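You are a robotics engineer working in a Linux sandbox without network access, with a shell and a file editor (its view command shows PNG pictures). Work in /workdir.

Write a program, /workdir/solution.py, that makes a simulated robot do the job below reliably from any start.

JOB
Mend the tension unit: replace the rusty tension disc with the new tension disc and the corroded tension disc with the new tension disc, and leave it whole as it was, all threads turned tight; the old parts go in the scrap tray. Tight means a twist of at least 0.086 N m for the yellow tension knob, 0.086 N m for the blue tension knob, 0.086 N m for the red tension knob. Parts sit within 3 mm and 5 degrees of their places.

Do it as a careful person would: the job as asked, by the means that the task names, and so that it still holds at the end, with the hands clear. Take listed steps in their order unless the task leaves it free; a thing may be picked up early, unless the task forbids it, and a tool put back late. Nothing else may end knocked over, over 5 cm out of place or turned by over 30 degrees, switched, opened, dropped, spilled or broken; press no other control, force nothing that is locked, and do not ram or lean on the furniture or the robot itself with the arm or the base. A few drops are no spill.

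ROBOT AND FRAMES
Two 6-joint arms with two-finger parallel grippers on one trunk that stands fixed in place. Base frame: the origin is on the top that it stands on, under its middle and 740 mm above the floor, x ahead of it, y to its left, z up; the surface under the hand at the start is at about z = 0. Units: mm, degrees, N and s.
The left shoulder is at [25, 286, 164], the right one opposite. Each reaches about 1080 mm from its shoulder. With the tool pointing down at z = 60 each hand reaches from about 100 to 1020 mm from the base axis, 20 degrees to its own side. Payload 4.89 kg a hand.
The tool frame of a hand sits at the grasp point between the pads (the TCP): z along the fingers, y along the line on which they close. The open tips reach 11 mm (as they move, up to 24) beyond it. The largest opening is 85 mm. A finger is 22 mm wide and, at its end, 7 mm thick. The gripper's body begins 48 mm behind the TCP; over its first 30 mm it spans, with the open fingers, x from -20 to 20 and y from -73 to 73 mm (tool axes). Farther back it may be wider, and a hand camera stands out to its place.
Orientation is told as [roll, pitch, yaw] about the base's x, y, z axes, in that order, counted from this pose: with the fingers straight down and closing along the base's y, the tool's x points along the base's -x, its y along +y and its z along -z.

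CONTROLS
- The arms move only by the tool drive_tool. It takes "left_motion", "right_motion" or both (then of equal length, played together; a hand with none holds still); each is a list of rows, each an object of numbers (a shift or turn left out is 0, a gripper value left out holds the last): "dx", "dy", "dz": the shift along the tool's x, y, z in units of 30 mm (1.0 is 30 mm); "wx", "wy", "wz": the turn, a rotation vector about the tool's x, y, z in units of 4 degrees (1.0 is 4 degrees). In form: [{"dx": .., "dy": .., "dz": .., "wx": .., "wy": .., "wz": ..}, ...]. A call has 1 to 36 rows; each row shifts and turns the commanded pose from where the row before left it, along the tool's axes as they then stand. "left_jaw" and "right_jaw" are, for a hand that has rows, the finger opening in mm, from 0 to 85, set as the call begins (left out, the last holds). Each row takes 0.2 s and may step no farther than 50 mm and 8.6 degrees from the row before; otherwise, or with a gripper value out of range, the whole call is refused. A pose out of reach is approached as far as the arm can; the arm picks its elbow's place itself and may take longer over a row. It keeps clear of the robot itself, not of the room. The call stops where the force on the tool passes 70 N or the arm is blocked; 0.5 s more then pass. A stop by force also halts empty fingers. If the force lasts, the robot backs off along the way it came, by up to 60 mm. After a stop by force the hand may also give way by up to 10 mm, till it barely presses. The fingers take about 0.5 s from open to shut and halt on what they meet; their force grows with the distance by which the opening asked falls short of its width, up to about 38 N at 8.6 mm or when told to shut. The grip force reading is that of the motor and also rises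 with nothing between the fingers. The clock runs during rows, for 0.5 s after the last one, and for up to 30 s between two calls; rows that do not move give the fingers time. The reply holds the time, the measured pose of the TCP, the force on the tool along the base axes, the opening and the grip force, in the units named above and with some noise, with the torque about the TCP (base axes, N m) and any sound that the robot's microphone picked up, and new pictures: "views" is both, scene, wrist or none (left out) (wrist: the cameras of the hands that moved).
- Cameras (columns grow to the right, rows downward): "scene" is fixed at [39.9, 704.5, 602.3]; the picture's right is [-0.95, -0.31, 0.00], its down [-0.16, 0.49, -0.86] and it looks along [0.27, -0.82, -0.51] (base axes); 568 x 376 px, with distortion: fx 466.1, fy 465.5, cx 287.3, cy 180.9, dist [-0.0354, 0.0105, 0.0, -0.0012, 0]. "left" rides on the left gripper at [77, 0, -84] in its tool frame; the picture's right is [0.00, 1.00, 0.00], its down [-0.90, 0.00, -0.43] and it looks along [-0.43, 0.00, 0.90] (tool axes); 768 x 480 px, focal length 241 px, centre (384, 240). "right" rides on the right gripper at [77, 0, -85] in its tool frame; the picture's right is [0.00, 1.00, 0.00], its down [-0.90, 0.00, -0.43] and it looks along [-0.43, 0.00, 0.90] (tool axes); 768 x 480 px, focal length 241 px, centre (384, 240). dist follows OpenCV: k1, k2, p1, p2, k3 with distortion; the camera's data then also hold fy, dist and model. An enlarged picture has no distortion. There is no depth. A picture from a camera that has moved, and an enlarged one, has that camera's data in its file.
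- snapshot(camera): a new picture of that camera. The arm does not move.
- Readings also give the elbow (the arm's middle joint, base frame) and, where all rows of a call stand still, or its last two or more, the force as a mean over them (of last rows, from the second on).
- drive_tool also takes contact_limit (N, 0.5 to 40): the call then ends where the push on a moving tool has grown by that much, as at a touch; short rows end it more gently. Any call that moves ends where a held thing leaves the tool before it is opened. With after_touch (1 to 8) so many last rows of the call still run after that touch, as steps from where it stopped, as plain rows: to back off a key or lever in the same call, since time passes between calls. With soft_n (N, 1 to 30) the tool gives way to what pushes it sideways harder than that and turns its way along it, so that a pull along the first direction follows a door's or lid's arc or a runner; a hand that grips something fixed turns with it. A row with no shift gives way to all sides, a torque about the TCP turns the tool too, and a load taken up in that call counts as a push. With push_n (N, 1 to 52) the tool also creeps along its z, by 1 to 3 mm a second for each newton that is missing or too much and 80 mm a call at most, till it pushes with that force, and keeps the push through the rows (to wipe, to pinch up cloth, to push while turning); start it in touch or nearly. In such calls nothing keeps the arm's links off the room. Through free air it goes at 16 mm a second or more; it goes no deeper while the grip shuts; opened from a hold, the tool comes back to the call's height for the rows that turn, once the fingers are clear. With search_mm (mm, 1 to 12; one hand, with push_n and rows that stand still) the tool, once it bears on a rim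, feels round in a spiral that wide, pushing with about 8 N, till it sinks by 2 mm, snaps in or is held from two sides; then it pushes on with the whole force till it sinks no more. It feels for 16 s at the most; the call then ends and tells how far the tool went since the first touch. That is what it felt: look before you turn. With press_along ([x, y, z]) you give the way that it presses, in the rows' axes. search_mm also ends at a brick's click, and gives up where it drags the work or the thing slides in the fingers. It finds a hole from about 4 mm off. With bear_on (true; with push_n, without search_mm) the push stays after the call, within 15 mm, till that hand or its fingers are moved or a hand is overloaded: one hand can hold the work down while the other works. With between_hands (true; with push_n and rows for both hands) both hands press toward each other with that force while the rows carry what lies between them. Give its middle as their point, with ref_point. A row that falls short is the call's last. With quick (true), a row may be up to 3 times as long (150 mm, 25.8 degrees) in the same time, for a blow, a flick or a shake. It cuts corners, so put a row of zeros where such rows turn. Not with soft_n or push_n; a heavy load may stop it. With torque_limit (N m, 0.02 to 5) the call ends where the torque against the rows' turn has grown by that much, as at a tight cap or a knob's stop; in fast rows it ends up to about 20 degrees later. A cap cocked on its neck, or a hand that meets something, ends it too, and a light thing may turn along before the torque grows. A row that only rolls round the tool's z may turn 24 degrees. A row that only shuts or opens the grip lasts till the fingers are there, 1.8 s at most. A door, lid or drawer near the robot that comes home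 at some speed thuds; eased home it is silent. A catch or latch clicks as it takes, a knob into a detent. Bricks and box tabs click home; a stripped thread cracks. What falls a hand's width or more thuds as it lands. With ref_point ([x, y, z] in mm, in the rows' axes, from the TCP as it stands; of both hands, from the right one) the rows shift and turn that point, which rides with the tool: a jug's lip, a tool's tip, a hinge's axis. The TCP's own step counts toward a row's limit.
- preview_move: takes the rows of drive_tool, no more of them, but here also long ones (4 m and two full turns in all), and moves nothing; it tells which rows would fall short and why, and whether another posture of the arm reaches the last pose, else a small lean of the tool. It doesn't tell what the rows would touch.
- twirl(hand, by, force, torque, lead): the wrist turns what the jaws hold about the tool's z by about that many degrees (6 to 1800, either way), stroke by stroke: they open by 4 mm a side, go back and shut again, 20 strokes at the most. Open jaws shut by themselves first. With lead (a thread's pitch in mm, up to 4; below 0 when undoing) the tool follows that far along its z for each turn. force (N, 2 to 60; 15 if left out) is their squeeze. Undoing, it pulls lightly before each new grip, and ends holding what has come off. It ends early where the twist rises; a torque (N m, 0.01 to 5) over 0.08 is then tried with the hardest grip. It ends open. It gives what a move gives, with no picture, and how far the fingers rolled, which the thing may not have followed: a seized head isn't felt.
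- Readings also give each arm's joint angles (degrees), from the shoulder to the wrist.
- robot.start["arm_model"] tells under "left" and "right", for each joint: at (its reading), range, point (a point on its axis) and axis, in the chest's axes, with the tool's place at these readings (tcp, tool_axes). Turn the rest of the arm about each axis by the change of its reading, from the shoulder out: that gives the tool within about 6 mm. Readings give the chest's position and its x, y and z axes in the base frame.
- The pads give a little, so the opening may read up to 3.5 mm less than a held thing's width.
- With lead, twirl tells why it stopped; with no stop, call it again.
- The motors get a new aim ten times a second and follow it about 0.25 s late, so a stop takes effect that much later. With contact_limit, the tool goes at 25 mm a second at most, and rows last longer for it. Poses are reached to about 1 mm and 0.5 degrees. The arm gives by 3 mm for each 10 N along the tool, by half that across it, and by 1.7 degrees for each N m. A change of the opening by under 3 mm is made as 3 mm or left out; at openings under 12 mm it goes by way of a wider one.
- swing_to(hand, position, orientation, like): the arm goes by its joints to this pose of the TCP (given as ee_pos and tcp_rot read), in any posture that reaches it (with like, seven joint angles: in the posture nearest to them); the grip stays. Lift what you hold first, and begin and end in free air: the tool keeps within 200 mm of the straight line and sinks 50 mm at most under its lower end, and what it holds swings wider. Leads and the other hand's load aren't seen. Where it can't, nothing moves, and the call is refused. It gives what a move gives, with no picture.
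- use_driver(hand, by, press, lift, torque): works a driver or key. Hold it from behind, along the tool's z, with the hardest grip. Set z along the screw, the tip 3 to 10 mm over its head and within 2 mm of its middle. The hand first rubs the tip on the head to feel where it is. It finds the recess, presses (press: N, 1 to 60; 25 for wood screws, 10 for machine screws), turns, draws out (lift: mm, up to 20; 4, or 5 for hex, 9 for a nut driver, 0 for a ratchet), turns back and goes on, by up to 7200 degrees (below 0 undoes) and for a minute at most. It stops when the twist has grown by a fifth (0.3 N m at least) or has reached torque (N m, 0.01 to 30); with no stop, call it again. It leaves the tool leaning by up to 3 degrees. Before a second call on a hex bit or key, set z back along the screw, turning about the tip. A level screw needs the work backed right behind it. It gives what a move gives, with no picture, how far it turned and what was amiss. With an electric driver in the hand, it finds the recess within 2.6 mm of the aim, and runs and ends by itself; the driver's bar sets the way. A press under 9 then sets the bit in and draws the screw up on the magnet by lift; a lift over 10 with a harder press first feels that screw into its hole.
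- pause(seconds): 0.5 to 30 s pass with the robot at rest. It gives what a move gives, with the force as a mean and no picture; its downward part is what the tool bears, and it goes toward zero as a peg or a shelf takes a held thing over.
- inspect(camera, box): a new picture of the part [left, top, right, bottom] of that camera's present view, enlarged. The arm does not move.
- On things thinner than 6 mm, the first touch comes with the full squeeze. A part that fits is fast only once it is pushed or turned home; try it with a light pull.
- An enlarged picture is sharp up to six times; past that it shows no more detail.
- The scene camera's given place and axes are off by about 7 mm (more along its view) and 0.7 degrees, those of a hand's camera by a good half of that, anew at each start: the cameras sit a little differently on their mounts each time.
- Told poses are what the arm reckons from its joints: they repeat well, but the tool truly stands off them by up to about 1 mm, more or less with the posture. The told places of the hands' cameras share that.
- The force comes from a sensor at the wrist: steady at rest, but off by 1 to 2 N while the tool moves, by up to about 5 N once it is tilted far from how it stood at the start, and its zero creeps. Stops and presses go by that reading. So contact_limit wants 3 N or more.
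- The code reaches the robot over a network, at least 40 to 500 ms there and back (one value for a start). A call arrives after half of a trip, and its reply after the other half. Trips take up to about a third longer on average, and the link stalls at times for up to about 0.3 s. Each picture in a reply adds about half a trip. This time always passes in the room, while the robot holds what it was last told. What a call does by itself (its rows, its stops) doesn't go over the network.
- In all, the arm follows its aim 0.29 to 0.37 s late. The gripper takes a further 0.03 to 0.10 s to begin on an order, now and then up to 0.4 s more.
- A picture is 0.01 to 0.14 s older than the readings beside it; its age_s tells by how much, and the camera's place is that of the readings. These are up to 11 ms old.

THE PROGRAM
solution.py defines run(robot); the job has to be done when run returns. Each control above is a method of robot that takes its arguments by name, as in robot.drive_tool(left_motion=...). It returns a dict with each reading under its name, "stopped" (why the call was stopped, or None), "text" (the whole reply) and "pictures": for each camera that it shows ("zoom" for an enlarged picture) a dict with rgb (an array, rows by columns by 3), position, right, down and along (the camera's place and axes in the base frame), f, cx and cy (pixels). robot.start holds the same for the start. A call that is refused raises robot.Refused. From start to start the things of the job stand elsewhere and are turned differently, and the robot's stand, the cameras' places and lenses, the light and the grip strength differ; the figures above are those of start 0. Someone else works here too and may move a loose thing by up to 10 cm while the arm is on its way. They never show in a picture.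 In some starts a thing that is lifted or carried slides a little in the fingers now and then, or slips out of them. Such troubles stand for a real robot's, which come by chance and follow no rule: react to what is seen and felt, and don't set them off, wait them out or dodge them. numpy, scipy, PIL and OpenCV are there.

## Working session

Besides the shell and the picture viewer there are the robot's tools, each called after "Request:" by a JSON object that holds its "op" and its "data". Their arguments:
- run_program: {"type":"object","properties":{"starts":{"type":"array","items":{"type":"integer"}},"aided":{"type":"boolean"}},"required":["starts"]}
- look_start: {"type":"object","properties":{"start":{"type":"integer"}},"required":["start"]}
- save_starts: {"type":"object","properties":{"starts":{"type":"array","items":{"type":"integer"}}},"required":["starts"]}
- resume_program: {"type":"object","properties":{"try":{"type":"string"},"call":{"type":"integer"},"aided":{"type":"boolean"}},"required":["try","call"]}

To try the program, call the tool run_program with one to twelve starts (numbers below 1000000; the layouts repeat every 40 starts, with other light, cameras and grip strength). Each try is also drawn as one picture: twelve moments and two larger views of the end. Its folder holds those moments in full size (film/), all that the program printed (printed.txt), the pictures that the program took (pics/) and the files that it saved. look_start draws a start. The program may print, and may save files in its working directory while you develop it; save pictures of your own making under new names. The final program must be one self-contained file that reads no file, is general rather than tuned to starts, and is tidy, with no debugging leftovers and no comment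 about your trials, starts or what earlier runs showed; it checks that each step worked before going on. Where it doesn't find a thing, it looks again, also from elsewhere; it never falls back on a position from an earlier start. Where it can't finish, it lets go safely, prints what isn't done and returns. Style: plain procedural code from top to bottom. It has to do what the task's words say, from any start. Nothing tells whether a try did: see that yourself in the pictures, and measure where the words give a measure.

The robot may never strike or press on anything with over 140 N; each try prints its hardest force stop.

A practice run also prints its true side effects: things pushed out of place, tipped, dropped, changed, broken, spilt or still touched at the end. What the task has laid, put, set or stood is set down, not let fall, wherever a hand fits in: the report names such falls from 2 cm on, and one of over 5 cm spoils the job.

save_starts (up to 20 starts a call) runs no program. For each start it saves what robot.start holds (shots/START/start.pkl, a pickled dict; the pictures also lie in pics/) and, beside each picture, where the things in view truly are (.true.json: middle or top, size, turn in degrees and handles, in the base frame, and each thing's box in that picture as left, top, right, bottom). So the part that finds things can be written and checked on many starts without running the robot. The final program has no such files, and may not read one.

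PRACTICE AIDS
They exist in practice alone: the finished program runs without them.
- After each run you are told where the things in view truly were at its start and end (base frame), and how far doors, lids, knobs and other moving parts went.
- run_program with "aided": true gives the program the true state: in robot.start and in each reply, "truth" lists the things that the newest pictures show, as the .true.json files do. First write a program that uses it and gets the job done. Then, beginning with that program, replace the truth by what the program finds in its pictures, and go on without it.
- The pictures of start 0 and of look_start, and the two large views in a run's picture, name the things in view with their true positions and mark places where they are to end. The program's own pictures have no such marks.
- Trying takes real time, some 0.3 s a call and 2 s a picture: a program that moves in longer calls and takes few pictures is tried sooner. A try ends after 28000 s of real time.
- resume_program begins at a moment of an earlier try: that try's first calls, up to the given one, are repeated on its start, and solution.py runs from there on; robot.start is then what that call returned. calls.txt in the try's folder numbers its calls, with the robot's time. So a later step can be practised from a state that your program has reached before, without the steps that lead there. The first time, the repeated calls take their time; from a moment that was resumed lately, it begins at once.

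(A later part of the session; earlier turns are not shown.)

```bash
cd /workdir && cat p4_find.py p5_job.py dbg.py build.sh
```

```text
# ---------------------------------------------------------------- finding the job

def knobs_in(view, z):
    """Three round patches of the knobs' colours, evenly spaced in a row on the mat."""
    mat = mat_region(view)
    patches = [[b.place for b in blobs(view, is_colour(view["rgb"], name) & mat, z) if 17 < b.short and b.long < 48]
               for name in KNOBS]
    rows = [np.array([a, b, c]) for a in patches[0] for b in patches[1] for c in patches[2]]

    def misfit(trio):
        spacing = np.linalg.norm(np.diff(trio, axis=0), axis=1)
        return np.abs(spacing - POST_SPACING).max() + np.linalg.norm(trio.mean(0) - trio[1])

    best = min(rows, key=misfit, default=None)
    return best if best is not None and misfit(best) < 12 else None


def find_unit():
    """Looks over the table till the knobs are seen."""
    z = MAT_DEPTH + 9
    for x, y in ((280, 0), (280, -180), (280, 180), (400, 0), (400, -180), (400, 180)):
        move([x, y, 340], DOWN_POSE, step=45)
        tops = knobs_in(snapshot(), z)
        if tops is not None:
            return tops
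    raise Trouble("the tension unit was not found")


def note_unit(tops):
    S.tops = dict(zip(KNOBS, tops))
    S.middle = tops.mean(0)
    along = tops[0] - tops[2]
    S.yaw = np.degrees(np.arctan2(along[1], along[0])) % 180 - 90
    S.mat = S.middle[2] - MAT_DEPTH
    S.high, S.low = S.middle[2] + 40, S.mat + 58


def touch_knob(name):
    """Feels the height of a knob's top with the fingertips."""
    top = S.tops[name]
    go_over(top, top[2] + 36, opening=14)
    if not feel_down(top[2] + 12):
        raise Trouble(f"the {name} knob was not felt where it was seen")
    z = pose()[0][2] - finger_reach(gap())
    rise()
    return z


def calibrate():
    """Finds the camera's mounting error and the knobs by looking at them from all round."""
    tops, sights, mounts = np.array(list(S.tops.values())), [], []
    for height, yaw in ((150, 0), (75, 0), (75, -85), (75, 90), (75, 175)):
        move(S.middle + UP * height, upright(yaw), step=40, right_jaw=85.0)
        drive([row()])
        view = close_up(S.middle, 170 if height < 100 else 100)
        place, axes = pose()
        told = corrected(view, np.zeros(6))
        mounts.append(np.r_[axes.T @ (told["place"] - place), turn_between(S.camera[1], axes.T @ told["axes"])])
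        for index, top in enumerate(tops):
            knob = in_view(view, top, 40) and locate(view, "knob", top, 14, heights=(-10, -5, 0, 5, 10), free=True)
            if knob:
                sights.append((view, index, project(view, knob.top)))
    if len(sights) < 9 or len({index for _, index, _ in sights}) < 3:
        raise Trouble("the knobs were not seen well enough to calibrate the camera")

    def solve(z):
        def misses(x):
            seen = [on_plane(corrected(v, x[:6]), pixel, z)[:2] - x[6:].reshape(3, 2)[i] for v, i, pixel in sights]
            return np.concatenate(seen + [x[:3] * 0.01, x[3:6] * 0.1])

        x = least_squares(misses, np.r_[np.zeros(6), tops[:, :2].ravel()], loss="soft_l1", f_scale=0.2).x
        note_unit(np.column_stack([x[6:].reshape(3, 2), np.full(3, z)]))
        return x[:6]

    solve(S.middle[2])
    S.mount = solve(touch_knob(KNOBS[1]))
    mean = np.mean(mounts, axis=0)
    told_axes = S.camera[1] @ turn(mean[3:])
    S.camera = mean[:3] + told_axes @ S.mount[:3], told_axes @ turn(S.mount[3:])


def look_at_post(name, free=False):
    """Looks closely at a post with its knob on; gives the picture and the knob."""
    top = S.tops[name]
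    for back, reach in ((0, 5), (20, 12), (-15, 12)):
        go_over(top - turn(UP * S.yaw) @ [back, 0, 0], top[2] + 32, opening=50)
        view = close_up(top - UP * 15)
        knob = locate(view, "knob", top, reach, heights=(0, 2, 4, 6, 8) if free else (0,), free=free)
        if knob:
            return view, knob
    raise Trouble(f"the {name} knob was not found on its post")


def disc_state(view, top):
    """'rusty', 'corroded' or None, by the colour of the edge that faces the camera."""
    edge = circle(top, 14.6, 1.3)
    toward = (view["place"] - top)[:2]
    edge = edge[(edge - top)[:, :2] @ toward > 0.6 * 14.6 * np.linalg.norm(toward)]
    shares = {name: colour_share(view, edge, name) for name in OLD_DISCS}
    worst = max(shares, key=shares.get)
    return worst if shares[worst] > 0.5 else None


def old_discs_on(name):
    """The old discs on a post, each with its level in the stack."""
    view, knob = look_at_post(name)
    S.tops[name] = knob.top
    states = {level: disc_state(view, knob.top - UP * depth)
              for level, (kind, depth) in enumerate(STACK) if kind == "disc"}
    return {state: (name, level) for level, state in states.items() if state}


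def overviews():
    """Pictures of the whole board, from one place after another."""
    for across, along in ((40, 0), (60, -150), (60, 150), (120, 0)):
        go_over(from_unit(across, along, 0), S.mat + 270, opening=85)
        yield snapshot()


def find_new_disc():
    """A bright disc that waits on the board, on a peg or beside it."""
    known = [part.top for part in S.loose]
    for view in overviews():
        hsv = cv2.cvtColor(view["rgb"], cv2.COLOR_RGB2HSV)
        steel = (hsv[..., 1] < 70) & ~is_colour(view["rgb"], "green") & mat_region(view)
        patches = [b.place for b in blobs(view, steel, S.mat + PEG_HEIGHT + 4)
                   if 20 < b.short and b.long < 40 and not over_unit(b.place, 20)
                   and all(np.linalg.norm((b.place - top)[:2]) > 22 for top in known)]
        for place in sorted(patches, key=lambda p: np.linalg.norm(p - S.middle)):
            close = close_up(place)
            disc = locate(close, "disc", place, 8, heights=(0, -PEG_HEIGHT))
            if disc:
                return disc.top
    raise Trouble("no new tension disc was found")


def tray_in(view):
    """The scrap tray, if the whole of it shows."""
    red = ndimage.binary_opening(is_colour(view["rgb"], "red"), iterations=2)
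    for blob in blobs(view, red, S.mat + TRAY_RIM, 500):
        if abs(blob.long - TRAY_SIZE[0]) < 22 and abs(blob.short - TRAY_SIZE[1]) < 22:
            return blob
    return None


def free_spots(count):
    """Bare places on the mat beyond the unit, where parts can stand."""
    for view in overviews():
        grid = plane_grid(from_unit(115, 0, S.mat), 250, 0.5)
        green = is_colour(sample(view["rgb"], project(view, grid)), "green") & in_view(view, grid)
        room = ndimage.distance_transform_edt(ndimage.binary_closing(green, iterations=2)) * 2
        places, spots = grid[(room > 36) & (unit_frame(grid)[..., 0] > 108)], []
        while len(places) and len(spots) < count:
            spots.append(places[np.linalg.norm(unit_frame(places) - [112, 0], axis=1).argmin()])
            places = places[np.linalg.norm(places - spots[-1], axis=1) > 58]
        if len(spots) == count:
            return spots
    raise Trouble("there is no room on the mat for the parts")


# ---------------------------------------------------------------- handling parts

def new_part(name, kind, top, post=None):
    return SimpleNamespace(name=name, kind=kind, top=top, post=post, grip=0.0, offset=None, axis=None)


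def grip_height(part):
    """The TCP's height for gripping a part where it stands."""
    shape = KINDS[part.kind]
    return max(part.top[2] - shape.tips, S.mat + 0.8) + finger_reach(shape.width)


def note_grip(part):
    part.grip, S.held = gap(), part
    place, axes = pose()
    part.offset, part.axis = axes.T @ (part.top - place), axes.T @ UP
    if part in S.loose:
        S.loose.remove(part)


def look_in_hand(part):
    """Measures how the held part sits between the fingers."""
    place, axes = S.aim["right"][0], upright()
    view = dict(close_up(pose()[0] + pose()[1] @ part.offset), **camera_from_tool(place, axes))
    seen = locate(view, part.kind, place + axes @ part.offset, 10, heights=np.arange(-9, 4.6, 1.5), free=True)
    if seen:
        part.offset, part.axis = axes.T @ (seen.top - place), axes.T @ seen.axis
    return seen


def tool_for(part, top):
    """The tool pose that holds the part level with its top at this place."""
    lean = np.cross(upright() @ part.axis, UP)
    degrees = np.degrees(np.arcsin(min(1, np.linalg.norm(lean))))
    axes = turn(lean / np.linalg.norm(lean) * degrees) @ upright() if degrees > 1.5 else upright()
    return top - axes @ part.offset, axes


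def held_top(part):
    place, axes = pose()
    return place + axes @ part.offset


def find_again(part):
    raise Trouble(f"the {part.name} was not found again")


def pick(part):
    """Looks at a part, grips it and checks the grip."""
    shape = KINDS[part.kind]
    for _ in range(5):
        z = grip_height(part)
        go_over(part.top, z + shape.tips + 14, opening=shape.width + 11)
        if not part.post:
            seen = locate(close_up(part.top), part.kind, part.top, 10)
            if not seen:
                find_again(part)
                continue
            part.top = seen.top
            move(at_height(S.aim["right"][0][2], part.top))
        settle(0.5)
        if feel_down(z, step=3, limit=8) and pose()[0][2] > z + 1.5:
            continue
        settle(0.4)
        set_jaws(shape.width - 9)
        if abs(gap() - shape.width) < 2:
            note_grip(part)
            return
        set_jaws(shape.width + 11)
    raise Trouble(f"the {part.name} could not be gripped")


def set_down(part, spot):
    """Lowers the held part onto a level spot and lets go; False if something is in the way."""
    shape = KINDS[part.kind]
    look_in_hand(part)
    place, axes = tool_for(part, spot + UP * shape.height)
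    move(at_height(S.aim["right"][0][2], place), axes)
    if feel_down(place[2] + 6, step=4, limit=6) or (feel_down(place[2] - 6) and pose()[0][2] > place[2] + 3.5):
        move(at_height(S.low), step=12)
        return False
    part.top, part.post = at_height(spot[2] + shape.height, held_top(part)), None
    let_go()
    S.loose.append(part)
    move(at_height(S.aim["right"][0][2] + shape.tips + 14), step=10)
    seen = locate(close_up(part.top), part.kind, part.top, 10)
    if not seen:
        raise Slipped
    part.top = seen.top
    return True


def park(part, spot):
    for _ in range(3):
        carry(spot)
        if set_down(part, spot):
            return
        spot = spot + turn(UP * S.yaw) @ [0, 30, 0]
    raise Trouble(f"the {part.name} could not be set down")


def scrap(part):
    """Lays the held disc on a bare part of the tray's floor."""
    for _ in range(4):
        carry(S.tray.place + turn(UP * S.yaw) @ [20, 0, 0])
        view = snapshot()
        tray = tray_in(view)
        if not tray:
            move(at_height(S.mat + 200), step=15)
            tray = tray_in(snapshot())
            S.tray = tray or S.tray
            continue
        S.tray = tray
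        floor, reach = at_height(S.mat + TRAY_FLOOR, tray.place), turn(UP * tray.angle) @ [30, 0, 0]
        spots = sorted([floor - reach, floor + reach], key=lambda p: unit_frame(p)[0])
        spot = next((p for p in spots if colour_share(view, circle(p, 10), "red") > 0.8), spots[1])
        carry(spot)
        if set_down(part, spot):
            return
    raise Trouble(f"the {part.name} could not be laid in the scrap tray")


def thread_on(part, post, seat):
    """Lowers the held part over a post till its top rests at height seat, and lets go."""
    shape, tip = KINDS[part.kind], S.tops[post] - UP * POST_DEPTH
    carry(tip)
    for _ in range(4):
        look_in_hand(part)
        move(*tool_for(part, tip + UP * (shape.height + 5)), step=10)
        settle(0.25)
        home = S.aim["right"][0][2] - (tip[2] + shape.height + 5 - seat)
        if not feel_down(max(home - 3, S.aim["right"][0][2] - 10)):
            if not (feel_down(min(home + 3, S.aim["right"][0][2]), step=2.5) or feel_down(home - 3)):
                rise()
                continue
        if held_top(part)[2] > seat + 2:
            drive([row()] * 3, push_n=4, search_mm=4, press_along=(pose()[1].T @ -UP).tolist())
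            S.aim["right"] = pose()
        if abs(held_top(part)[2] - seat) < 2:
            part.top, part.post = at_height(seat, tip), post
            let_go()
            return
        rise()
    raise Trouble(f"the {part.name} would not go onto the {post} post")


def transfer(part, deliver, *where):
    """Takes a part and delivers it; one that slips on the way is found and taken again."""
    for _ in range(5):
        try:
            if S.held is not part:
                pick(part)
            deliver(part, *where)
            return
        except Slipped:
            print(f"The {part.name} slipped; looking for it.")
            part.top, S.held = held_top(part), None
            find_again(part)
    raise Trouble(f"the {part.name} kept slipping")


# ---------------------------------------------------------------- knobs

def straddle(post, z):
    """Centres the open fingers round a knob whose top is at height z, whatever the wrist's roll."""
    axes = S.aim["right"][1]
    level = turn(UP * np.degrees(np.arctan2(-axes[0, 1], axes[1, 1]))) @ DOWN_POSE
    shape = KINDS["knob"]
    if glide(at_height(z - shape.tips + finger_reach(shape.width), S.tops[post]), level, step=4, contact_limit=8):
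        raise Trouble(f"the fingers met something at the {post} knob")
    settle(0.4)


def twirl(**options):
    S.reading = S.robot.twirl(hand="right", **options)
    S.aim["right"] = pose()
    return S.reading["stopped"], S.reading["fingers rolled"]


def unscrew(knob):
    """Turns a knob off its thread and keeps hold of it."""
    post, z = knob.post, knob.top[2]
    go_over(knob.top, S.high, opening=38)
    for _ in range(8):
        straddle(post, z)
        stopped, rolled = twirl(by=-720, force=25, lead=-PITCH)
        if stopped and abs(gap() - KINDS["knob"].width) < 2:
            shape = KINDS["knob"]
            knob.top = pose()[0] - UP * (finger_reach(shape.width) - shape.tips)
            note_grip(knob)
            return
        z = min(z - rolled / 360 * PITCH, S.tops[post][2] + THREAD_LENGTH)
    raise Trouble(f"the {post} knob did not come off")


def twist_now():
    """The twist about the upright, as a mean of several readings."""
    twists = []
    for _ in range(3):
        S.reading = S.robot.pause(seconds=0.5)
        twists.append(S.reading["right_wrist_torque"][2])
    return np.mean(twists)


def tighten(post):
    """Turns a seated knob on in small steps till the wrist measures enough twist."""
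    go_over(S.tops[post], S.high, upright(150), opening=38)
    straddle(post, S.tops[post][2])
    zero = twist_now()
    set_jaws(0)
    twist = 0.0
    for _ in range(80):
        place, axes = S.aim["right"]
        step = 2.0 if twist > 0.05 else 4.0
        move(place, axes @ turn(UP * step))
        twist = S.reading["right_wrist_torque"][2] - zero
        if twist > TIGHTEN_TO - 0.02:
            twist = twist_now() - zero
            if twist > TIGHTEN_TO - 0.01:
                break
    set_jaws(38)
    rise()
    if twist < TIGHT + 0.03:
        raise Trouble(f"the {post} knob did not get tight")
    print(f"The {post} knob is tight at {twist:.3f} N m.")


def screw_down(post):
    """Runs a knob that rests on its post down the thread, and checks that it is seated."""
    seat = S.tops[post][2]
    z = seat + THREAD_LENGTH
    for _ in range(8):
        straddle(post, z)
        stopped, rolled = twirl(by=720, force=15, lead=PITCH, torque=0.06)
        z = max(z - rolled / 360 * PITCH, seat)
        if stopped:
            z = touch_knob(post)
            if z < seat + 0.8:
                return
            go_over(S.tops[post], S.high, opening=38)
    raise Trouble(f"the {post} knob did not screw down")


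# ---------------------------------------------------------------- the job

def replace_disc(state, post, level):
    S.tops[post] = at_height(touch_knob(post), S.tops[post])
    spots = free_spots(level)
    S.tops[post] = look_at_post(post)[1].top
    names = [f"{post} knob", f"{post} post's spring", f"{post} post's upper disc"][:level] + [f"{state} disc"]
    *above, old = [new_part(name, kind, S.tops[post] - UP * depth, post) for name, (kind, depth) in zip(names, STACK)]
    seats = [part.top[2] for part in above]
    seats[0] += THREAD_LENGTH
    old_seat = old.top[2]

    unscrew(above[0])
    for part, spot in zip(above, spots):
        transfer(part, park, spot)
    S.tray = next(filter(None, map(tray_in, overviews())), None)
    if not S.tray:
        raise Trouble("the scrap tray was not found")
    transfer(old, scrap)
    print(f"The {old.name} lies in the scrap tray.")

    transfer(new_part("new disc", "disc", find_new_disc()), thread_on, post, old_seat)
    for part, seat in zip(above[::-1], seats[::-1]):
        transfer(part, thread_on, post, seat)
    screw_down(post)
    tighten(post)
    if state in old_discs_on(post):
        raise Trouble(f"the {post} post still shows a {state} disc")


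def mend(to_do):
    for hand in ("left", "right"):
        move(at_height(380, S.aim[hand][0]), hand=hand)
    move([350, 620, 380], hand="left", step=45)
    note_unit(find_unit())
    calibrate()
    old = {}
    for post in KNOBS:
        old.update(old_discs_on(post))
    for state in OLD_DISCS:
        if state not in old:
            raise Trouble(f"no {state} disc was found on the unit")
        replace_disc(state, *old[state])
        to_do.remove(f"replacing the {state} disc")
    for post in KNOBS:
        if post not in [name for name, _ in old.values()]:
            tighten(post)
    to_do.clear()


def withdraw():
    """Sets down whatever is still held and takes the hand clear."""
    S.aim["right"] = pose()
    if S.held:
        feel_down(S.mat + 15, step=2)
        let_go()
    elif gap() < 35:
        set_jaws(gap() + 10)
    move(at_height(max(250, S.aim["right"][0][2])), step=15)


def run(robot):
    S.robot, S.reading = robot, robot.start
    S.aim = {hand: pose(hand) for hand in ("left", "right")}
    S.held, S.loose, S.mount = None, [], np.zeros(6)
    view, (place, axes) = corrected(robot.start["pictures"]["right"], S.mount), pose()
    S.camera = axes.T @ (view["place"] - place), axes.T @ view["axes"]
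    to_do = [f"replacing the {state} disc" for state in OLD_DISCS] + ["checking that all knobs are tight"]
    try:
        mend(to_do)
        print("The tension unit is mended.")
    except (Trouble, Slipped, robot.Refused) as trouble:
        print(f"Stopped: {trouble}. Not done: {', '.join(to_do)}.")
    withdraw()


# ---- development shim
import functools as _ft, time as _time, pickle as _pk
_log=open('log.txt','w')
def _p(*a):
    print(*a,file=_log,flush=True)
def _f(x):
    if isinstance(x,np.ndarray): return str(np.round(x,2).tolist()) if x.size<10 else 'arr'
    if isinstance(x,SimpleNamespace): return '{'+', '.join(k+'='+_f(v) for k,v in vars(x).items() if k in('name','top','axis','seen','score','offset','place','long','short','angle','pose'))+'}'
    if isinstance(x,dict): return 'view#%s'%x.get('n') if 'rgb' in x else str({k:_f(v) for k,v in x.items()})
    if isinstance(x,(list,tuple)): return '['+', '.join(_f(v) for v in x[:6])+']'
    if isinstance(x,(float,np.floating)): return '%.3f'%x
    return str(x)
_depth=[0]
def _wrap(name,enter):
    fn=globals()[name]
    @_ft.wraps(fn)
    def w(*a,**k):
        if enter: _p('  '*_depth[0]+'> %s(%s) t=%s'%(name,', '.join(_f(x) for x in a),S.reading['clock']))
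        _depth[0]+=1
        try: r=fn(*a,**k)
        except Exception as e:
            _depth[0]-=1; _p('  '*_depth[0]+'! %s %r'%(name,e)); raise
        _depth[0]-=1
        if r is not None or not enter: _p('  '*_depth[0]+'%s(%s) = %s'%(name,'' if enter else ', '.join(_f(x) for x in a),_f(r)))
        return r
    globals()[name]=w
for _n in ('find_unit','calibrate','touch_knob','old_discs_on','find_new_disc','free_spots','pick','set_down','park','scrap','thread_on','unscrew','tighten','screw_down','find_again','withdraw','replace_disc','stand_up','take_lying','look_in_hand'):
    if _n in globals(): _wrap(_n,True)
for _n in ('locate','tray_in','disc_state','twirl','note_unit','twist_now','lying_pose'):
    if _n in globals(): _wrap(_n,False)
class _Spy:
    def __init__(s,r): s.r=r; s.start=r.start; s.Refused=r.Refused; s.n=0; s.views={}
    def __getattr__(s,name):
        fn=getattr(s.r,name)
        def w(**k):
            r=fn(**k); s.n+=1
            for c,p in (r.get('pictures') or {}).items():
                p['n']=s.n
                cv2.imwrite('v%04d.jpg'%s.n,p['rgb'][...,::-1],[1,97])
                s.views[s.n]=dict({a:b for a,b in p.items() if a!='rgb'},mount=S.mount,camera=S.camera,pose=pose(),gap=gap(),truth=r.get('truth'))
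            if name in('drive_tool','twirl') and (r['stopped'] or 'right_jaw' in k and not any(any(x.values()) for x in k['right_motion']) or max(map(abs,r['right_ft_force']))>8):
                _p('  '*_depth[0]+'. #%d t=%s'%(s.n,r['clock']),r['right_ee_pos'],r['right_tcp_rot'],'F',r['right_ft_force'],'gap',r['right_finger_gap'],(r['stopped'] or '')[:90].replace('the force on the tool changed by as much as was asked','CONTACT').split('CONTACT')[0][-70:])
            x=[l for l in r.get('text','').split('\n') if any(t in l.lower() for t in('sound','thud','crack','click','heard'))]
            if x: _p('  '*_depth[0]+'SOUND #%d'%s.n,x)
            return r
        return w
_run=run
def run(robot):
    spy=_Spy(robot); t=_time.time()
    try: _run(spy)
    finally:
        _pk.dump(spy.views,open('views.pkl','wb')); _p('mount',S.mount.round(2),'real',round(_time.time()-t))
#!/bin/bash
cd /workdir
cat p1_head.py p2_move.py p3_see.py p4_find.py $(ls p5_*.py) > clean.py
if [ "$1" = final ]; then cp clean.py solution.py; else cat clean.py dbg.py $1 > solution.py; fi
python3 -c "import ast;ast.parse(open('solution.py').read())" && wc -l clean.py
```

```bash
cd /workdir && ls runs runs/012_start5 | head -60 && head -c 3000 runs/012_start5/calls.txt && tail -5 runs/012_start5/calls.txt && cat runs/012_start5/printed.txt && wc runs/012_start5/log.txt
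```

```text
runs:
003_start5
004_start5
005_start5
006_start5
007_start5
008_start5
009_start5
010_start0
010_start17
010_start23
010_start33
010_start5
010_start9
011_start5
012_start5

runs/012_start5:
calls.txt
film
film.png
log.txt
pics
printed.txt
solution.py
v0005.jpg
v0008.jpg
v0011.jpg
v0014.jpg
v0017.jpg
v0020.jpg
v0027.jpg
v0031.jpg
v0035.jpg
v0042.jpg
v0045.jpg
v0076.jpg
v0082.jpg
v0094.jpg
v0100.jpg
v0112.jpg
v0118.jpg
v0121.jpg
v0133.jpg
v0137.jpg
v0143.jpg
v0146.jpg
v0147.jpg
v0150.jpg
v0159.jpg
v0175.jpg
v0185.jpg
v0197.jpg
v0207.jpg
v0221.jpg
v0229.jpg
v0312.jpg
v0319.jpg
v0322.jpg
v0338.jpg
1 1.1 s drive_tool
2 2.4 s drive_tool
3 5.8 s drive_tool
4 8.5 s drive_tool
5 8.8 s snapshot
6 10.7 s drive_tool
7 12.0 s drive_tool
8 12.3 s inspect
9 14.3 s drive_tool
10 15.7 s drive_tool
11 16.0 s inspect
12 19.8 s drive_tool
13 21.1 s drive_tool
14 21.4 s inspect
15 27.3 s drive_tool
16 28.5 s drive_tool
17 28.8 s inspect
18 32.5 s drive_tool
19 33.8 s drive_tool
20 34.1 s inspect
21 40.4 s drive_tool
22 41.6 s drive_tool
23 45.5 s drive_tool
24 47.0 s drive_tool
25 48.7 s drive_tool
26 50.0 s drive_tool
27 50.3 s inspect
28 51.7 s drive_tool
29 53.2 s drive_tool
30 54.4 s drive_tool
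31 54.8 s inspect
32 56.3 s drive_tool
33 57.7 s drive_tool
34 58.9 s drive_tool
35 59.2 s inspect
36 60.7 s drive_tool
37 62.5 s drive_tool
38 63.8 s drive_tool
39 67.7 s drive_tool
40 69.2 s drive_tool
41 71.2 s drive_tool
42 71.6 s snapshot
43 73.8 s drive_tool
44 75.1 s drive_tool
45 75.5 s inspect
46 76.9 s drive_tool
47 78.4 s drive_tool
48 81.0 s drive_tool
49 82.2 s drive_tool
50 83.5 s drive_tool
51 84.7 s drive_tool
52 85.9 s drive_tool
53 140.7 s twirl
54 142.0 s drive_tool
55 143.2 s drive_tool
56 144.5 s drive_tool
57 145.7 s drive_tool
58 147.0 s drive_tool
59 211.8 s twirl
60 213.1 s drive_tool
61 214.3 s drive_tool
62 215.6 s drive_tool
63 216.8 s drive_tool
64 218.1 s drive_tool
65 282.3 s twirl
66 283.5 s drive_tool
67 284.8 s drive_tool
68 286.0 s drive_tool
69 287.3 s drive_tool
70 288.5 s drive_tool
71 307.0 s twirl
72 308.4 s drive_tool
73 314.4 s drive_tool
74 316.7 s drive_tool
75 318.7 s drive_tool
76 319.0 s inspect
77 320.6 s drive_tool
78 323.0 s drive_tool
79 325.7 s drive_tool
80 327.6 s drive_tool
81 329.2 s drive_tool
82 329.5 s inspect
83 332.2 s drive_tool
84 334.0 s drive_tool
85 335.2 s drive_tool
86 336.5 s drive_tool
87 337.7 s drive_tool
88 340.7 s drive_tool
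89 342.6 s drive_tool
90 344.4 s drive_tool
91 346.5 s drive_tool
92 348.8 s drive_tool
93 351.4 s drive_tool
94 351.8 s inspect
95 353.3 s drive_tool
96 355.8 s drive_tool
97 358.2 s drive_tool
98 360.0 s drive_tool
99 361.7 s drive_tool
100 362.0 s inspect
101 364.5 s drive_tool
102 366.6 s drive_tool
103 368.0 s drive_tool
104 369.2 s drive_tool
105 371.5 s drive_tool
106 372.7 s drive_tool
107 374.5 s drive_tool
108 376.6 s drive_tool
109 378.7 s drive_tool
110 380.9 s drive_tool
111 382.6 s drive_tool
112 382.9 s inspect
113 384.5 s drive_tool
114 387.2 s drive_tool
115 389.8 s drive_tool
116 391.6 s drive_tool
117 393.1 s drive_tool
118 393.5 s inspect
119 396.3 s drive_tool
120 398.4 s drive_tool
121 398.7 s snapshot
122 400.9 s drive_tool
123 402.6 s drive_tool
124 403.8 s drive_tool
125 405.0 s drive_tool
126 407.3 s drive_tool
127 409.8 s drive_tool
128 411.9 s drive_tool
129 413.9 s drive_tool
130 416.2 s drive_tool
131 419.0 s drive_tool
132 420.5 s drive_tool
133 420.8 s snapshot
134 422.5 s drive_tool
135 423.7 s drive_tool
136 425.7 s drive_tool
137 426.1 s inspect
138 427.7 s drive_tool
139 430.2 s drive_tool
140 432.7 s drive_tool
141 434.5 s drive_too625 1760.8 s pause
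626 1762.1 s pause
627 1764.0 s drive_tool
628 1765.6 s drive_tool
629 1768.2 s drive_tool
The rusty disc lies in the scrap tray.
The yellow knob is tight at 0.140 N m.
The corroded disc lies in the scrap tray.
The red knob is tight at 0.147 N m.
The blue knob is tight at 0.143 N m.
The tension unit is mended.
  308  3529 27562 runs/012_start5/log.txt
```

```bash
cd /workdir && cut -c1-200 runs/012_start5/log.txt | head -150
```

```text
> find_unit() t=5.8
find_unit() = [[269.35, 25.87, 95.0], [269.59, -37.41, 95.0], [269.46, -101.16, 95.0]]
note_unit([[269.35, 25.87, 95.0], [269.59, -37.41, 95.0], [269.46, -101.16, 95.0]]) = None
> calibrate() t=8.5
  locate(view#8, knob, [269.35, 25.87, 95.0], 14) = {top=[265.2, 23.58, 107.34], axis=[0.02, 0.14, 0.99], seen=0.589, score=0.762}
  locate(view#8, knob, [269.59, -37.41, 95.0], 14) = {top=[265.91, -37.42, 107.36], axis=[0.13, 0.09, 0.99], seen=0.573, score=0.725}
  locate(view#8, knob, [269.46, -101.16, 95.0], 14) = {top=[271.11, -102.94, 93.17], axis=[-0.01, 0.03, 1.0], seen=0.677, score=0.717}
  locate(view#11, knob, [269.35, 25.87, 95.0], 14) = {top=[267.62, 25.75, 97.94], axis=[-0.0, 0.05, 1.0], seen=0.573, score=0.758}
  locate(view#11, knob, [269.59, -37.41, 95.0], 14) = {top=[270.33, -37.47, 93.74], axis=[0.02, 0.01, 1.0], seen=0.677, score=0.709}
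  locate(view#11, knob, [269.46, -101.16, 95.0], 14) = {top=[270.77, -102.3, 94.26], axis=[0.02, 0.02, 1.0], seen=0.724, score=0.756}
  locate(view#14, knob, [269.59, -37.41, 95.0], 14) = {top=[272.8, -39.48, 94.14], axis=[-0.01, -0.02, 1.0], seen=0.677, score=0.751}
  locate(view#14, knob, [269.46, -101.16, 95.0], 14) = {top=[273.37, -104.38, 93.83], axis=[0.01, -0.0, 1.0], seen=0.583, score=0.751}
  locate(view#17, knob, [269.35, 25.87, 95.0], 14) = {top=[267.56, 24.94, 93.32], axis=[-0.01, -0.01, 1.0], seen=0.620, score=0.832}
  locate(view#17, knob, [269.59, -37.41, 95.0], 14) = {top=[268.1, -41.68, 96.97], axis=[0.0, 0.05, 1.0], seen=0.641, score=0.716}
  locate(view#20, knob, [269.35, 25.87, 95.0], 14) = {top=[269.7, 22.46, 93.48], axis=[0.01, -0.01, 1.0], seen=0.745, score=0.821}
  locate(view#20, knob, [269.59, -37.41, 95.0], 14) = None
  locate(view#20, knob, [269.46, -101.16, 95.0], 14) = {top=[270.53, -107.81, 92.8], axis=[-0.01, 0.01, 1.0], seen=0.708, score=0.712}
  note_unit([[269.85, 25.22, 95.0], [270.49, -39.98, 95.0], [271.09, -105.38, 95.0]]) = None
  > touch_knob(blue) t=33.8
    . #23 t=45.5 [271.1, -39.6, 119.0] [0.0, 0.0, 0.5] F [0.7, 0.0, 1.1] gap 13.7 stopped in row 15 (right hand): 
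  touch_knob() = 95.048
  note_unit([[269.85, 25.22, 95.05], [270.49, -39.98, 95.05], [271.09, -105.38, 95.05]]) = None
> old_discs_on(yellow) t=47.0
  locate(view#27, knob, [269.85, 25.22, 95.05], 5) = {top=[270.49, 25.09, 95.05], axis=[-0.0, -0.0, 1.0], seen=0.849, score=0.799}
  disc_state(view#27, [270.49, 25.09, 61.05]) = None
  disc_state(view#27, [270.49, 25.09, 57.05]) = rusty
old_discs_on() = {'rusty': '[yellow, 3]'}
> old_discs_on(blue) t=50.0
  locate(view#31, knob, [270.49, -39.98, 95.05], 5) = {top=[270.51, -39.91, 95.05], axis=[-0.0, -0.0, 1.0], seen=0.922, score=0.801}
  disc_state(view#31, [270.51, -39.91, 61.05]) = None
  disc_state(view#31, [270.51, -39.91, 57.05]) = None
old_discs_on() = {}
> old_discs_on(red) t=54.4
  locate(view#35, knob, [271.09, -105.38, 95.05], 5) = {top=[270.59, -104.83, 95.05], axis=[-0.0, -0.0, 1.0], seen=0.906, score=0.793}
  disc_state(view#35, [270.59, -104.83, 61.05]) = None
  disc_state(view#35, [270.59, -104.83, 57.05]) = corroded
old_discs_on() = {'corroded': '[red, 3]'}
> replace_disc(rusty, yellow, 3) t=58.9
  > touch_knob(yellow) t=58.9
    . #39 t=67.7 [269.9, 25.1, 118.7] [0.1, 0.0, 0.5] F [0.6, 0.5, 1.1] gap 13.7 stopped in row 15 (right hand): 
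  touch_knob() = 94.748
  > free_spots(3) t=69.2
  free_spots() = [[383.47, -38.95, 9.05], [381.47, -96.95, 9.05], [381.47, 19.05, 9.05]]
  locate(view#45, knob, [270.49, 25.09, 94.75], 5) = {top=[270.7, 25.02, 94.75], axis=[-0.0, -0.0, 1.0], seen=0.771, score=0.798}
  > unscrew({name=yellow knob, top=[270.7, 25.02, 94.75], offset=None, axis=None}) t=75.1
    twirl() = [None, -720.000]
    twirl() = [None, -720.000]
    twirl() = [None, -720.000]
      . #71 t=307.0 [268.7, 24.6, 116.4] [0.1, -0.1, -159.7] F [-0.2, 0.1, -0.5] gap 24.9 it has come off its thread and is still held
    twirl() = [it has come off its thread and is still held, -200.000]
  > park({name=yellow knob, top=[268.7, 24.6, 105.58], offset=[0.02, -0.02, 10.82], axis=[-0.0, 0.0, -1.0]}, [383.47, -38.95, 9.05]) t=307.0
    > set_down({name=yellow knob, top=[268.7, 24.6, 105.58], offset=[0.02, -0.02, 10.82], axis=[-0.0, 0.0, -1.0]}, [383.47, -38.95, 9.05]) t=318.7
      > look_in_hand({name=yellow knob, top=[268.7, 24.6, 105.58], offset=[0.02, -0.02, 10.82], axis=[-0.0, 0.0, -1.0]}) t=318.7
        locate(view#76, knob, [383.45, -38.97, 56.23], 10) = {top=[381.82, -38.73, 57.62], axis=[-0.0, 0.0, 1.0], seen=0.984, score=0.862}
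      look_in_hand() = {top=[381.82, -38.73, 57.62], axis=[-0.0, 0.0, 1.0], seen=0.984, score=0.862}
      . #79 t=325.7 [385.4, -39.3, 35.5] [0.0, 0.0, 0.8] F [0.5, 0.1, 0.2] gap 24.9 stopped in row 9 (right hand): 
      . #80 t=327.6 [385.4, -39.3, 35.5] [0.1, 0.0, 0.8] F [0.0, 0.2, -0.1] gap 34.8 
      locate(view#82, knob, [383.74, -39.08, 25.05], 10) = {top=[384.45, -38.95, 25.05], axis=[-0.0, -0.0, 1.0], seen=0.802, score=0.834}
    set_down() = True
  > pick({name=yellow post's spring, top=[270.7, 25.02, 78.75], offset=None, axis=None}) t=329.2
    . #89 t=342.6 [270.4, 24.7, 89.0] [-0.1, 0.2, 0.3] F [0.1, 0.0, 0.2] gap 16.3 
  > park({name=yellow post's spring, top=[270.7, 25.02, 78.75], offset=[-0.34, 0.33, 10.25], axis=[0.0, -0.0, -1.0]}, [381.47, -96.95, 9.05]) t=342.6
    > set_down({name=yellow post's spring, top=[270.7, 25.02, 78.75], offset=[-0.34, 0.33, 10.25], axis=[0.0, -0.0, -1.0]}, [381.47, -96.95, 9.05]) t=351.4
      > look_in_hand({name=yellow post's spring, top=[270.7, 25.02, 78.75], offset=[-0.34, 0.33, 10.25], axis=[0.0, -0.0, -1.0]}) t=351.4
        locate(view#94, spring, [381.81, -96.62, 56.8], 10) = {top=[380.33, -96.74, 58.26], axis=[-0.0, 0.0, 1.0], seen=0.958, score=0.871}
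      look_in_hand() = {top=[380.33, -96.74, 58.26], axis=[-0.0, 0.0, 1.0], seen=0.958, score=0.871}
      . #97 t=358.2 [381.5, -97.7, 36.9] [-0.1, -0.1, 0.3] F [-0.2, 0.0, 0.5] gap 16.3 stopped in row 8 (right hand): 
      . #98 t=360.0 [381.4, -97.7, 36.8] [-0.2, -0.1, 0.3] F [0.0, 0.1, -0.3] gap 26.4 
      locate(view#100, spring, [380.37, -97.5, 27.05], 10) = {top=[381.52, -97.23, 27.05], axis=[-0.0, -0.0, 1.0], seen=0.995, score=0.871}
    set_down() = True
  > pick({name=yellow post's upper disc, top=[270.7, 25.02, 60.75], offset=None, axis=None}) t=361.7
    . #107 t=374.5 [270.3, 24.8, 80.1] [0.2, 0.2, 0.8] F [-0.1, 0.3, 0.1] gap 30.0 
  > park({name=yellow post's upper disc, top=[270.7, 25.02, 60.75], offset=[-0.47, 0.14, 19.35], axis=[0.0, 0.0, -1.0]}, [381.47, 19.05, 9.05]) t=374.5
    > set_down({name=yellow post's upper disc, top=[270.7, 25.02, 60.75], offset=[-0.47, 0.14, 19.35], axis=[0.0, 0.0, -1.0]}, [381.47, 19.05, 9.05]) t=382.6
      > look_in_hand({name=yellow post's upper disc, top=[270.7, 25.02, 60.75], offset=[-0.47, 0.14, 19.35], axis=[0.0, 0.0, -1.0]}) t=382.6
        locate(view#112, disc, [381.94, 19.2, 47.7], 10) = {top=[380.72, 19.27, 48.85], axis=[-0.01, 0.01, 1.0], seen=0.911, score=0.862}
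      look_in_hand() = {top=[380.72, 19.27, 48.85], axis=[-0.01, 0.01, 1.0], seen=0.911, score=0.862}
      . #115 t=389.8 [381.6, 19.1, 32.5] [0.1, 0.2, 0.8] F [0.3, 0.7, 1.1] gap 30.0 stopped in row 9 (right hand): 
      . #116 t=391.6 [381.6, 19.1, 32.5] [0.1, 0.2, 0.8] F [0.1, 0.6, 0.3] gap 39.5 
      locate(view#118, disc, [380.79, 19.36, 13.05], 10) = {top=[381.41, 20.18, 13.05], axis=[-0.0, -0.0, 1.0], seen=0.625, score=0.902}
    set_down() = True
  tray_in(view#121) = {place=[287.66, 170.94, 31.05], long=148.762, short=115.786, angle=0.255}
  > pick({name=rusty disc, top=[270.7, 25.02, 56.75], offset=None, axis=None}) t=398.4
    . #127 t=409.8 [270.6, 25.0, 76.2] [-0.1, 0.0, 0.3] F [-0.5, 0.6, -0.3] gap 30.0 
  > scrap({name=rusty disc, top=[270.7, 25.02, 56.75], offset=[-0.1, 0.05, 19.45], axis=[0.0, -0.0, -1.0]}) t=409.8
    tray_in(view#133) = {place=[284.49, 174.6, 31.05], long=138.285, short=110.242, angle=0.218}
    > set_down({name=rusty disc, top=[270.7, 25.02, 56.75], offset=[-0.1, 0.05, 19.45], axis=[0.0, -0.0, -1.0]}, [254.49, 174.49, 13.05]) t=425.7
      > look_in_hand({name=rusty disc, top=[270.7, 25.02, 56.75], offset=[-0.1, 0.05, 19.45], axis=[0.0, -0.0, -1.0]}) t=425.7
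        locate(view#137, disc, [254.59, 174.54, 47.6], 10) = {top=[253.21, 174.68, 48.82], axis=[0.0, 0.0, 1.0], seen=0.604, score=0.679}
      look_in_hand() = {top=[253.21, 174.68, 48.82], axis=[0.0, 0.0, 1.0], seen=0.604, score=0.679}
      . #140 t=432.7 [256.3, 174.6, 36.3] [-0.1, 0.0, 0.3] F [0.0, 0.1, 0.7] gap 30.0 stopped in row 9 (right hand): 
      . #141 t=434.5 [256.2, 174.5, 36.3] [-0.1, 0.0, 0.3] F [0.2, 0.0, -0.3] gap 39.5 
      locate(view#143, disc, [255.03, 174.77, 17.05], 10) = {top=[255.84, 174.84, 17.05], axis=[-0.0, 0.0, 1.0], seen=0.688, score=0.780}
    set_down() = True
  > find_new_disc() t=436.0
    locate(view#147, disc, [371.54, -209.95, 25.05], 8) = {top=[372.33, -210.69, 25.05], axis=[-0.0, 0.0, 1.0], seen=0.745, score=0.885}
  find_new_disc() = [372.33, -210.69, 25.05]
  > pick({name=new disc, top=[372.33, -210.69, 25.05], offset=None, axis=None}) t=441.4
    locate(view#150, disc, [372.33, -210.69, 25.05], 10) = {top=[370.71, -209.8, 25.05], axis=[-0.0, -0.0, 1.0], seen=0.510, score=0.887}
    . #154 t=454.4 [370.6, -209.5, 44.8] [0.0, 0.0, 0.8] F [-0.3, 0.1, 0.3] gap 29.6 
  > thread_on({name=new disc, top=[370.71, -209.8, 25.05], offset=[-0.1, -0.31, 19.75], axis=[0.0, 0.0, -1.0]}, yellow, 56.748) t=454.4
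    > look_in_hand({name=new disc, top=[370.71, -209.8, 25.05], offset=[-0.1, -0.31, 19.75], axis=[0.0, 0.0, -1.0]}) t=464.0
      locate(view#159, disc, [270.81, 24.71, 115.3], 10) = {top=[269.78, 25.26, 116.14], axis=[-0.01, 0.01, 1.0], seen=0.802, score=0.775}
    look_in_hand() = {top=[269.78, 25.26, 116.14], axis=[-0.01, 0.01, 1.0], seen=0.802, score=0.775}
    . #169 t=478.6 [271.4, 24.8, 113.2] [-0.1, 0.0, 0.8] F [-0.2, 0.0, -0.1] gap 29.6 stopped in row 8 (right hand): 
    . #170 t=494.5 [269.8, 25.0, 76.9] [0.0, -0.4, 0.7] F [-0.1, 0.2, -0.2] gap 29.6 ght hand): it sank and bears again, or is held from two sides; the com
    . #171 t=496.4 [270.0, 25.0, 76.9] [0.0, -0.4, 0.7] F [0.1, 0.3, -0.2] gap 39.5 
  > pick({name=yellow post's upper disc, top=[381.41, 20.18, 13.05], offset=[0.75, 0.24, 18.19], axis=[0.01, 0.01, -1.0]}) t=496.4
    locate(view#175, disc, [381.41, 20.18, 13.05], 10) = {top=[381.8, 20.07, 13.05], axis=[-0.0, -0.0, 1.0], seen=0.583, score=0.898}
    . #180 t=510.6 [381.8, 20.3, 33.6] [0.0, 0.0, 0.7] F [-0.1, -0.2, 0.3] gap 29.3 
  > thread_on({name=yellow post's upper disc, top=[381.8, 20.07, 13.05], offset=[0.0, -0.23, 20.55], axis=[0.0, 0.0, -1.0]}, yellow, 60.748) t=510.6
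    > look_in_hand({name=yellow post's upper disc, top=[381.8, 20.07, 13.05], offset=[0.0, -0.23, 20.55], axis=[0.0, 0.0, -1.0]}) t=518.1
      locate(view#185, disc, [270.7, 24.79, 114.5], 10) = {top=[269.72, 25.25, 115.24], axis=[-0.01, 0.01, 1.0], seen=0.823, score=0.792}
    look_in_hand() = {top=[269.72, 25.25, 115.24], axis=[-0.01, 0.01, 1.0], seen=0.823, score=0.792}
    . #192 t=531.9 [271.3, 24.7, 81.7] [0.0, 0.0, 0.7] F [0.2, 0.1, 0.8] gap 29.3 stopped in row 5 (right hand): 
    . #193 t=533.8 [271.2, 24.7, 81.6] [0.0, 0.0, 0.7] F [-0.1, 0.0, 0.0] gap 39.1 
  > pick({name=yellow post's spring, top=[381.52, -97.23, 27.05], offset=[1.14, 0.22, 8.79], axis=[0.0, 0.0, -1.0]}) t=533.8
    locate(view#197, spring, [381.52, -97.23, 27.05], 10) = {top=[381.74, -97.4, 27.05], axis=[-0.0, -0.0, 1.0], seen=0.990, score=0.893}
    . #202 t=549.0 [381.7, -97.1, 37.3] [0.0, 0.0, 0.4] F [-0.4, 0.3, -0.1] gap 16.3 
  > thread_on({name=yellow post's spring, top=[381.74, -97.4, 27.05], offset=[-0.04, -0.3, 10.25], axis=[0.0, 0.0, -1.0]}, yellow, 78.748) t=549.0
    > look_in_hand({name=yellow post's spring, top=[381.74, -97.4, 27.05], offset=[-0.04, -0.3, 10.25], axis=[0.0, 0.0, -1.0]}) t=557.6
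      locate(view#207, spring, [270.74, 24.72, 124.8], 10) = {top=[269.5, 25.28, 125.99], axis=[-0.0, 0.0, 1.0], seen=0.922, score=0.751}
    look_in_hand() = {top=[269.5, 25.28, 125.99], axis=[-0.0, 0.0, 1.0], seen=0.922, score=0.751}
    . #216 t=573.8 [271.4, 24.8, 89.4] [0.0, 0.0, 0.4] F [-0.1, 0.5, 0.3] gap 16.3 stopped in row 6 (right hand): 
    . #217 t=575.6 [271.3, 24.8, 89.4] [0.0, 0.0, 0.4] F [-0.2, 0.4, -0.4] gap 26.4 
  > pick({name=yellow knob, top=[384.45, -38.95, 25.05], offset=[1.65, 0.24, 9.43], axis=[0.0, 0.0, -1.0]}) t=575.6
    locate(view#221, knob, [384.45, -38.95, 25.05], 10) = {top=[384.58, -39.05, 25.05], axis=[-0.0, -0.0, 1.0], seen=0.807, score=0.828}
    . #224 t=587.6 [384.8, -39.4, 35.7] [0.0, 0.0, 0.4] F [0.0, 0.1, 0.2] gap 24.9 
  > thread_on({name=yellow knob, top=[384.58, -39.05, 25.05], offset=[0.22, 0.35, 10.65], axis=[0.0, 0.0, -1.0]}, yellow, 101.148) t=587.6
    > look_in_hand({name=yellow knob, top=[384.58, -39.05, 25.05], offset=[0.22, 0.35, 10.65], axis=[0.0, 0.0, -1.0]}) t=595.6
      locate(view#229, knob, [270.48, 25.36, 124.4], 10) = {top=[269.53, 25.26, 125.31], axis=[0.0, 0.0, 1.0], seen=0.974, score=0.852}
    look_in_hand() = {top=[269.53, 25.26, 125.31], axis=[0.0, 0.0, 1.0], seen=0.974, score=0.852}
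    . #236 t=606.1 [272.4, 24.6, 117.3] [0.0, 0.0, 0.4] F [-0.2, 0.4, 0.7] gap 24.9 stopped in row 7 (right hand): 
    . #237 t=610.8 [271.1, 24.5, 111.6] [-0.2, 0.4, 0.4] F [-0.2, 1.0, 0.2] gap 24.9 ght hand): it sank and bears again, or is held from two sides; the com
    . #238 t=612.7 [271.1, 24.5, 111.6] [-0.2, 0.4, 0.4] F [-0.7, -0.1, -0.4] gap 34.8 
  > screw_down(yellow) t=612.7
    twirl() = [None, 720.000]
    twirl() = [None, 720.000]
      . #250 t=789.2 [269.2, 24.6, 107.2] [0.7, 0.0, 63.7] F [-0.5, 0.0, -0.6] gap 37.6 the twist at the wrist rose to the torque asked for
    twirl() = [the twist at the wrist rose to the torque asked for, 674.000]
    > touch_knob(yellow) t=789.2
      . #254 t=798.6 [270.7, 24.8, 118.8] [0.0, 0.0, 0.6] F [-0.3, 0.1, 0.3] gap 14.4 stopped in row 15 (right hand): 
    touch_knob() = 94.840
  > tighten(yellow) t=800.0
    twist_now() = 0.000
    . #261 t=813.6 [270.1, 24.3, 105.7] [0.5, 0.0, 150.8] F [-1.4, -1.7, -0.5] gap 24.9 
    twist_now() = 0.043
    twist_now() = 0.083
    twist_now() = 0.087
    twist_now() = 0.063
```

```bash
cd /workdir/runs/012_start5 && ls -l --time-style=full-iso v*.jpg | awk '{print $7,$9}' | cut -c1-8,19- | tr '\n' ' '; echo; tail -3 log.txt; ls -l --time-style=full-iso pics | head -5; nproc; ls pics | wc -l
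```

```text
01:02:10 v0005.jpg 01:02:14 v0008.jpg 01:02:17 v0011.jpg 01:02:22 v0014.jpg 01:02:28 v0017.jpg 01:02:33 v0020.jpg 01:02:51 v0027.jpg 01:02:55 v0031.jpg 01:03:00 v0035.jpg 01:03:14 v0042.jpg 01:03:17 v0045.jpg 01:11:50 v0076.jpg 01:12:06 v0082.jpg 01:12:35 v0094.jpg 01:12:50 v0100.jpg 01:13:19 v0112.jpg 01:13:37 v0118.jpg 01:13:41 v0121.jpg 01:14:12 v0133.jpg 01:14:20 v0137.jpg 01:14:38 v0143.jpg 01:14:42 v0146.jpg 01:14:43 v0147.jpg 01:14:46 v0150.jpg 01:15:13 v0159.jpg 01:16:48 v0175.jpg 01:17:15 v0185.jpg 01:17:48 v0197.jpg 01:18:06 v0207.jpg 01:18:36 v0221.jpg 01:18:54 v0229.jpg 01:29:32 v0312.jpg 01:29:44 v0319.jpg 01:29:47 v0322.jpg 01:37:39 v0338.jpg 01:37:52 v0344.jpg 01:38:18 v0356.jpg 01:38:31 v0362.jpg 01:38:58 v0374.jpg 01:39:13 v0380.jpg 01:39:18 v0383.jpg 01:39:50 v0397.jpg 01:39:53 v0399.jpg 01:40:10 v0405.jpg 01:40:14 v0408.jpg 01:40:15 v0409.jpg 01:40:19 v0412.jpg 01:40:40 v0421.jpg 01:41:19 v0432.jpg 01:41:40 v0444.jpg 01:42:32 v0459.jpg 01:42:47 v0469.jpg 01:43:34 v0484.jpg 01:43:50 v0493.jpg 01:55:23 v0569.jpg 
  . #627 t=1764.0 [270.1, -39.4, 105.9] [-0.1, 0.2, 118.6] F [-1.0, 0.4, -0.8] gap 37.6 
> withdraw() t=1765.6
mount [-2.65  0.31 -2.15 -0.13  0.06  0.  ] real 3500
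total 31060
-rw-r--r-- 1 agent agent    194 1970-01-01 00:00:00.000000000 +0000 000_left.json
-rw-r--r-- 1 agent agent 441442 1970-01-01 00:00:00.000000000 +0000 000_left.png
-rw-r--r-- 1 agent agent    195 1970-01-01 00:00:00.000000000 +0000 000_right.json
-rw-r--r-- 1 agent agent 585753 1970-01-01 00:00:00.000000000 +0000 000_right.png
2
116
```

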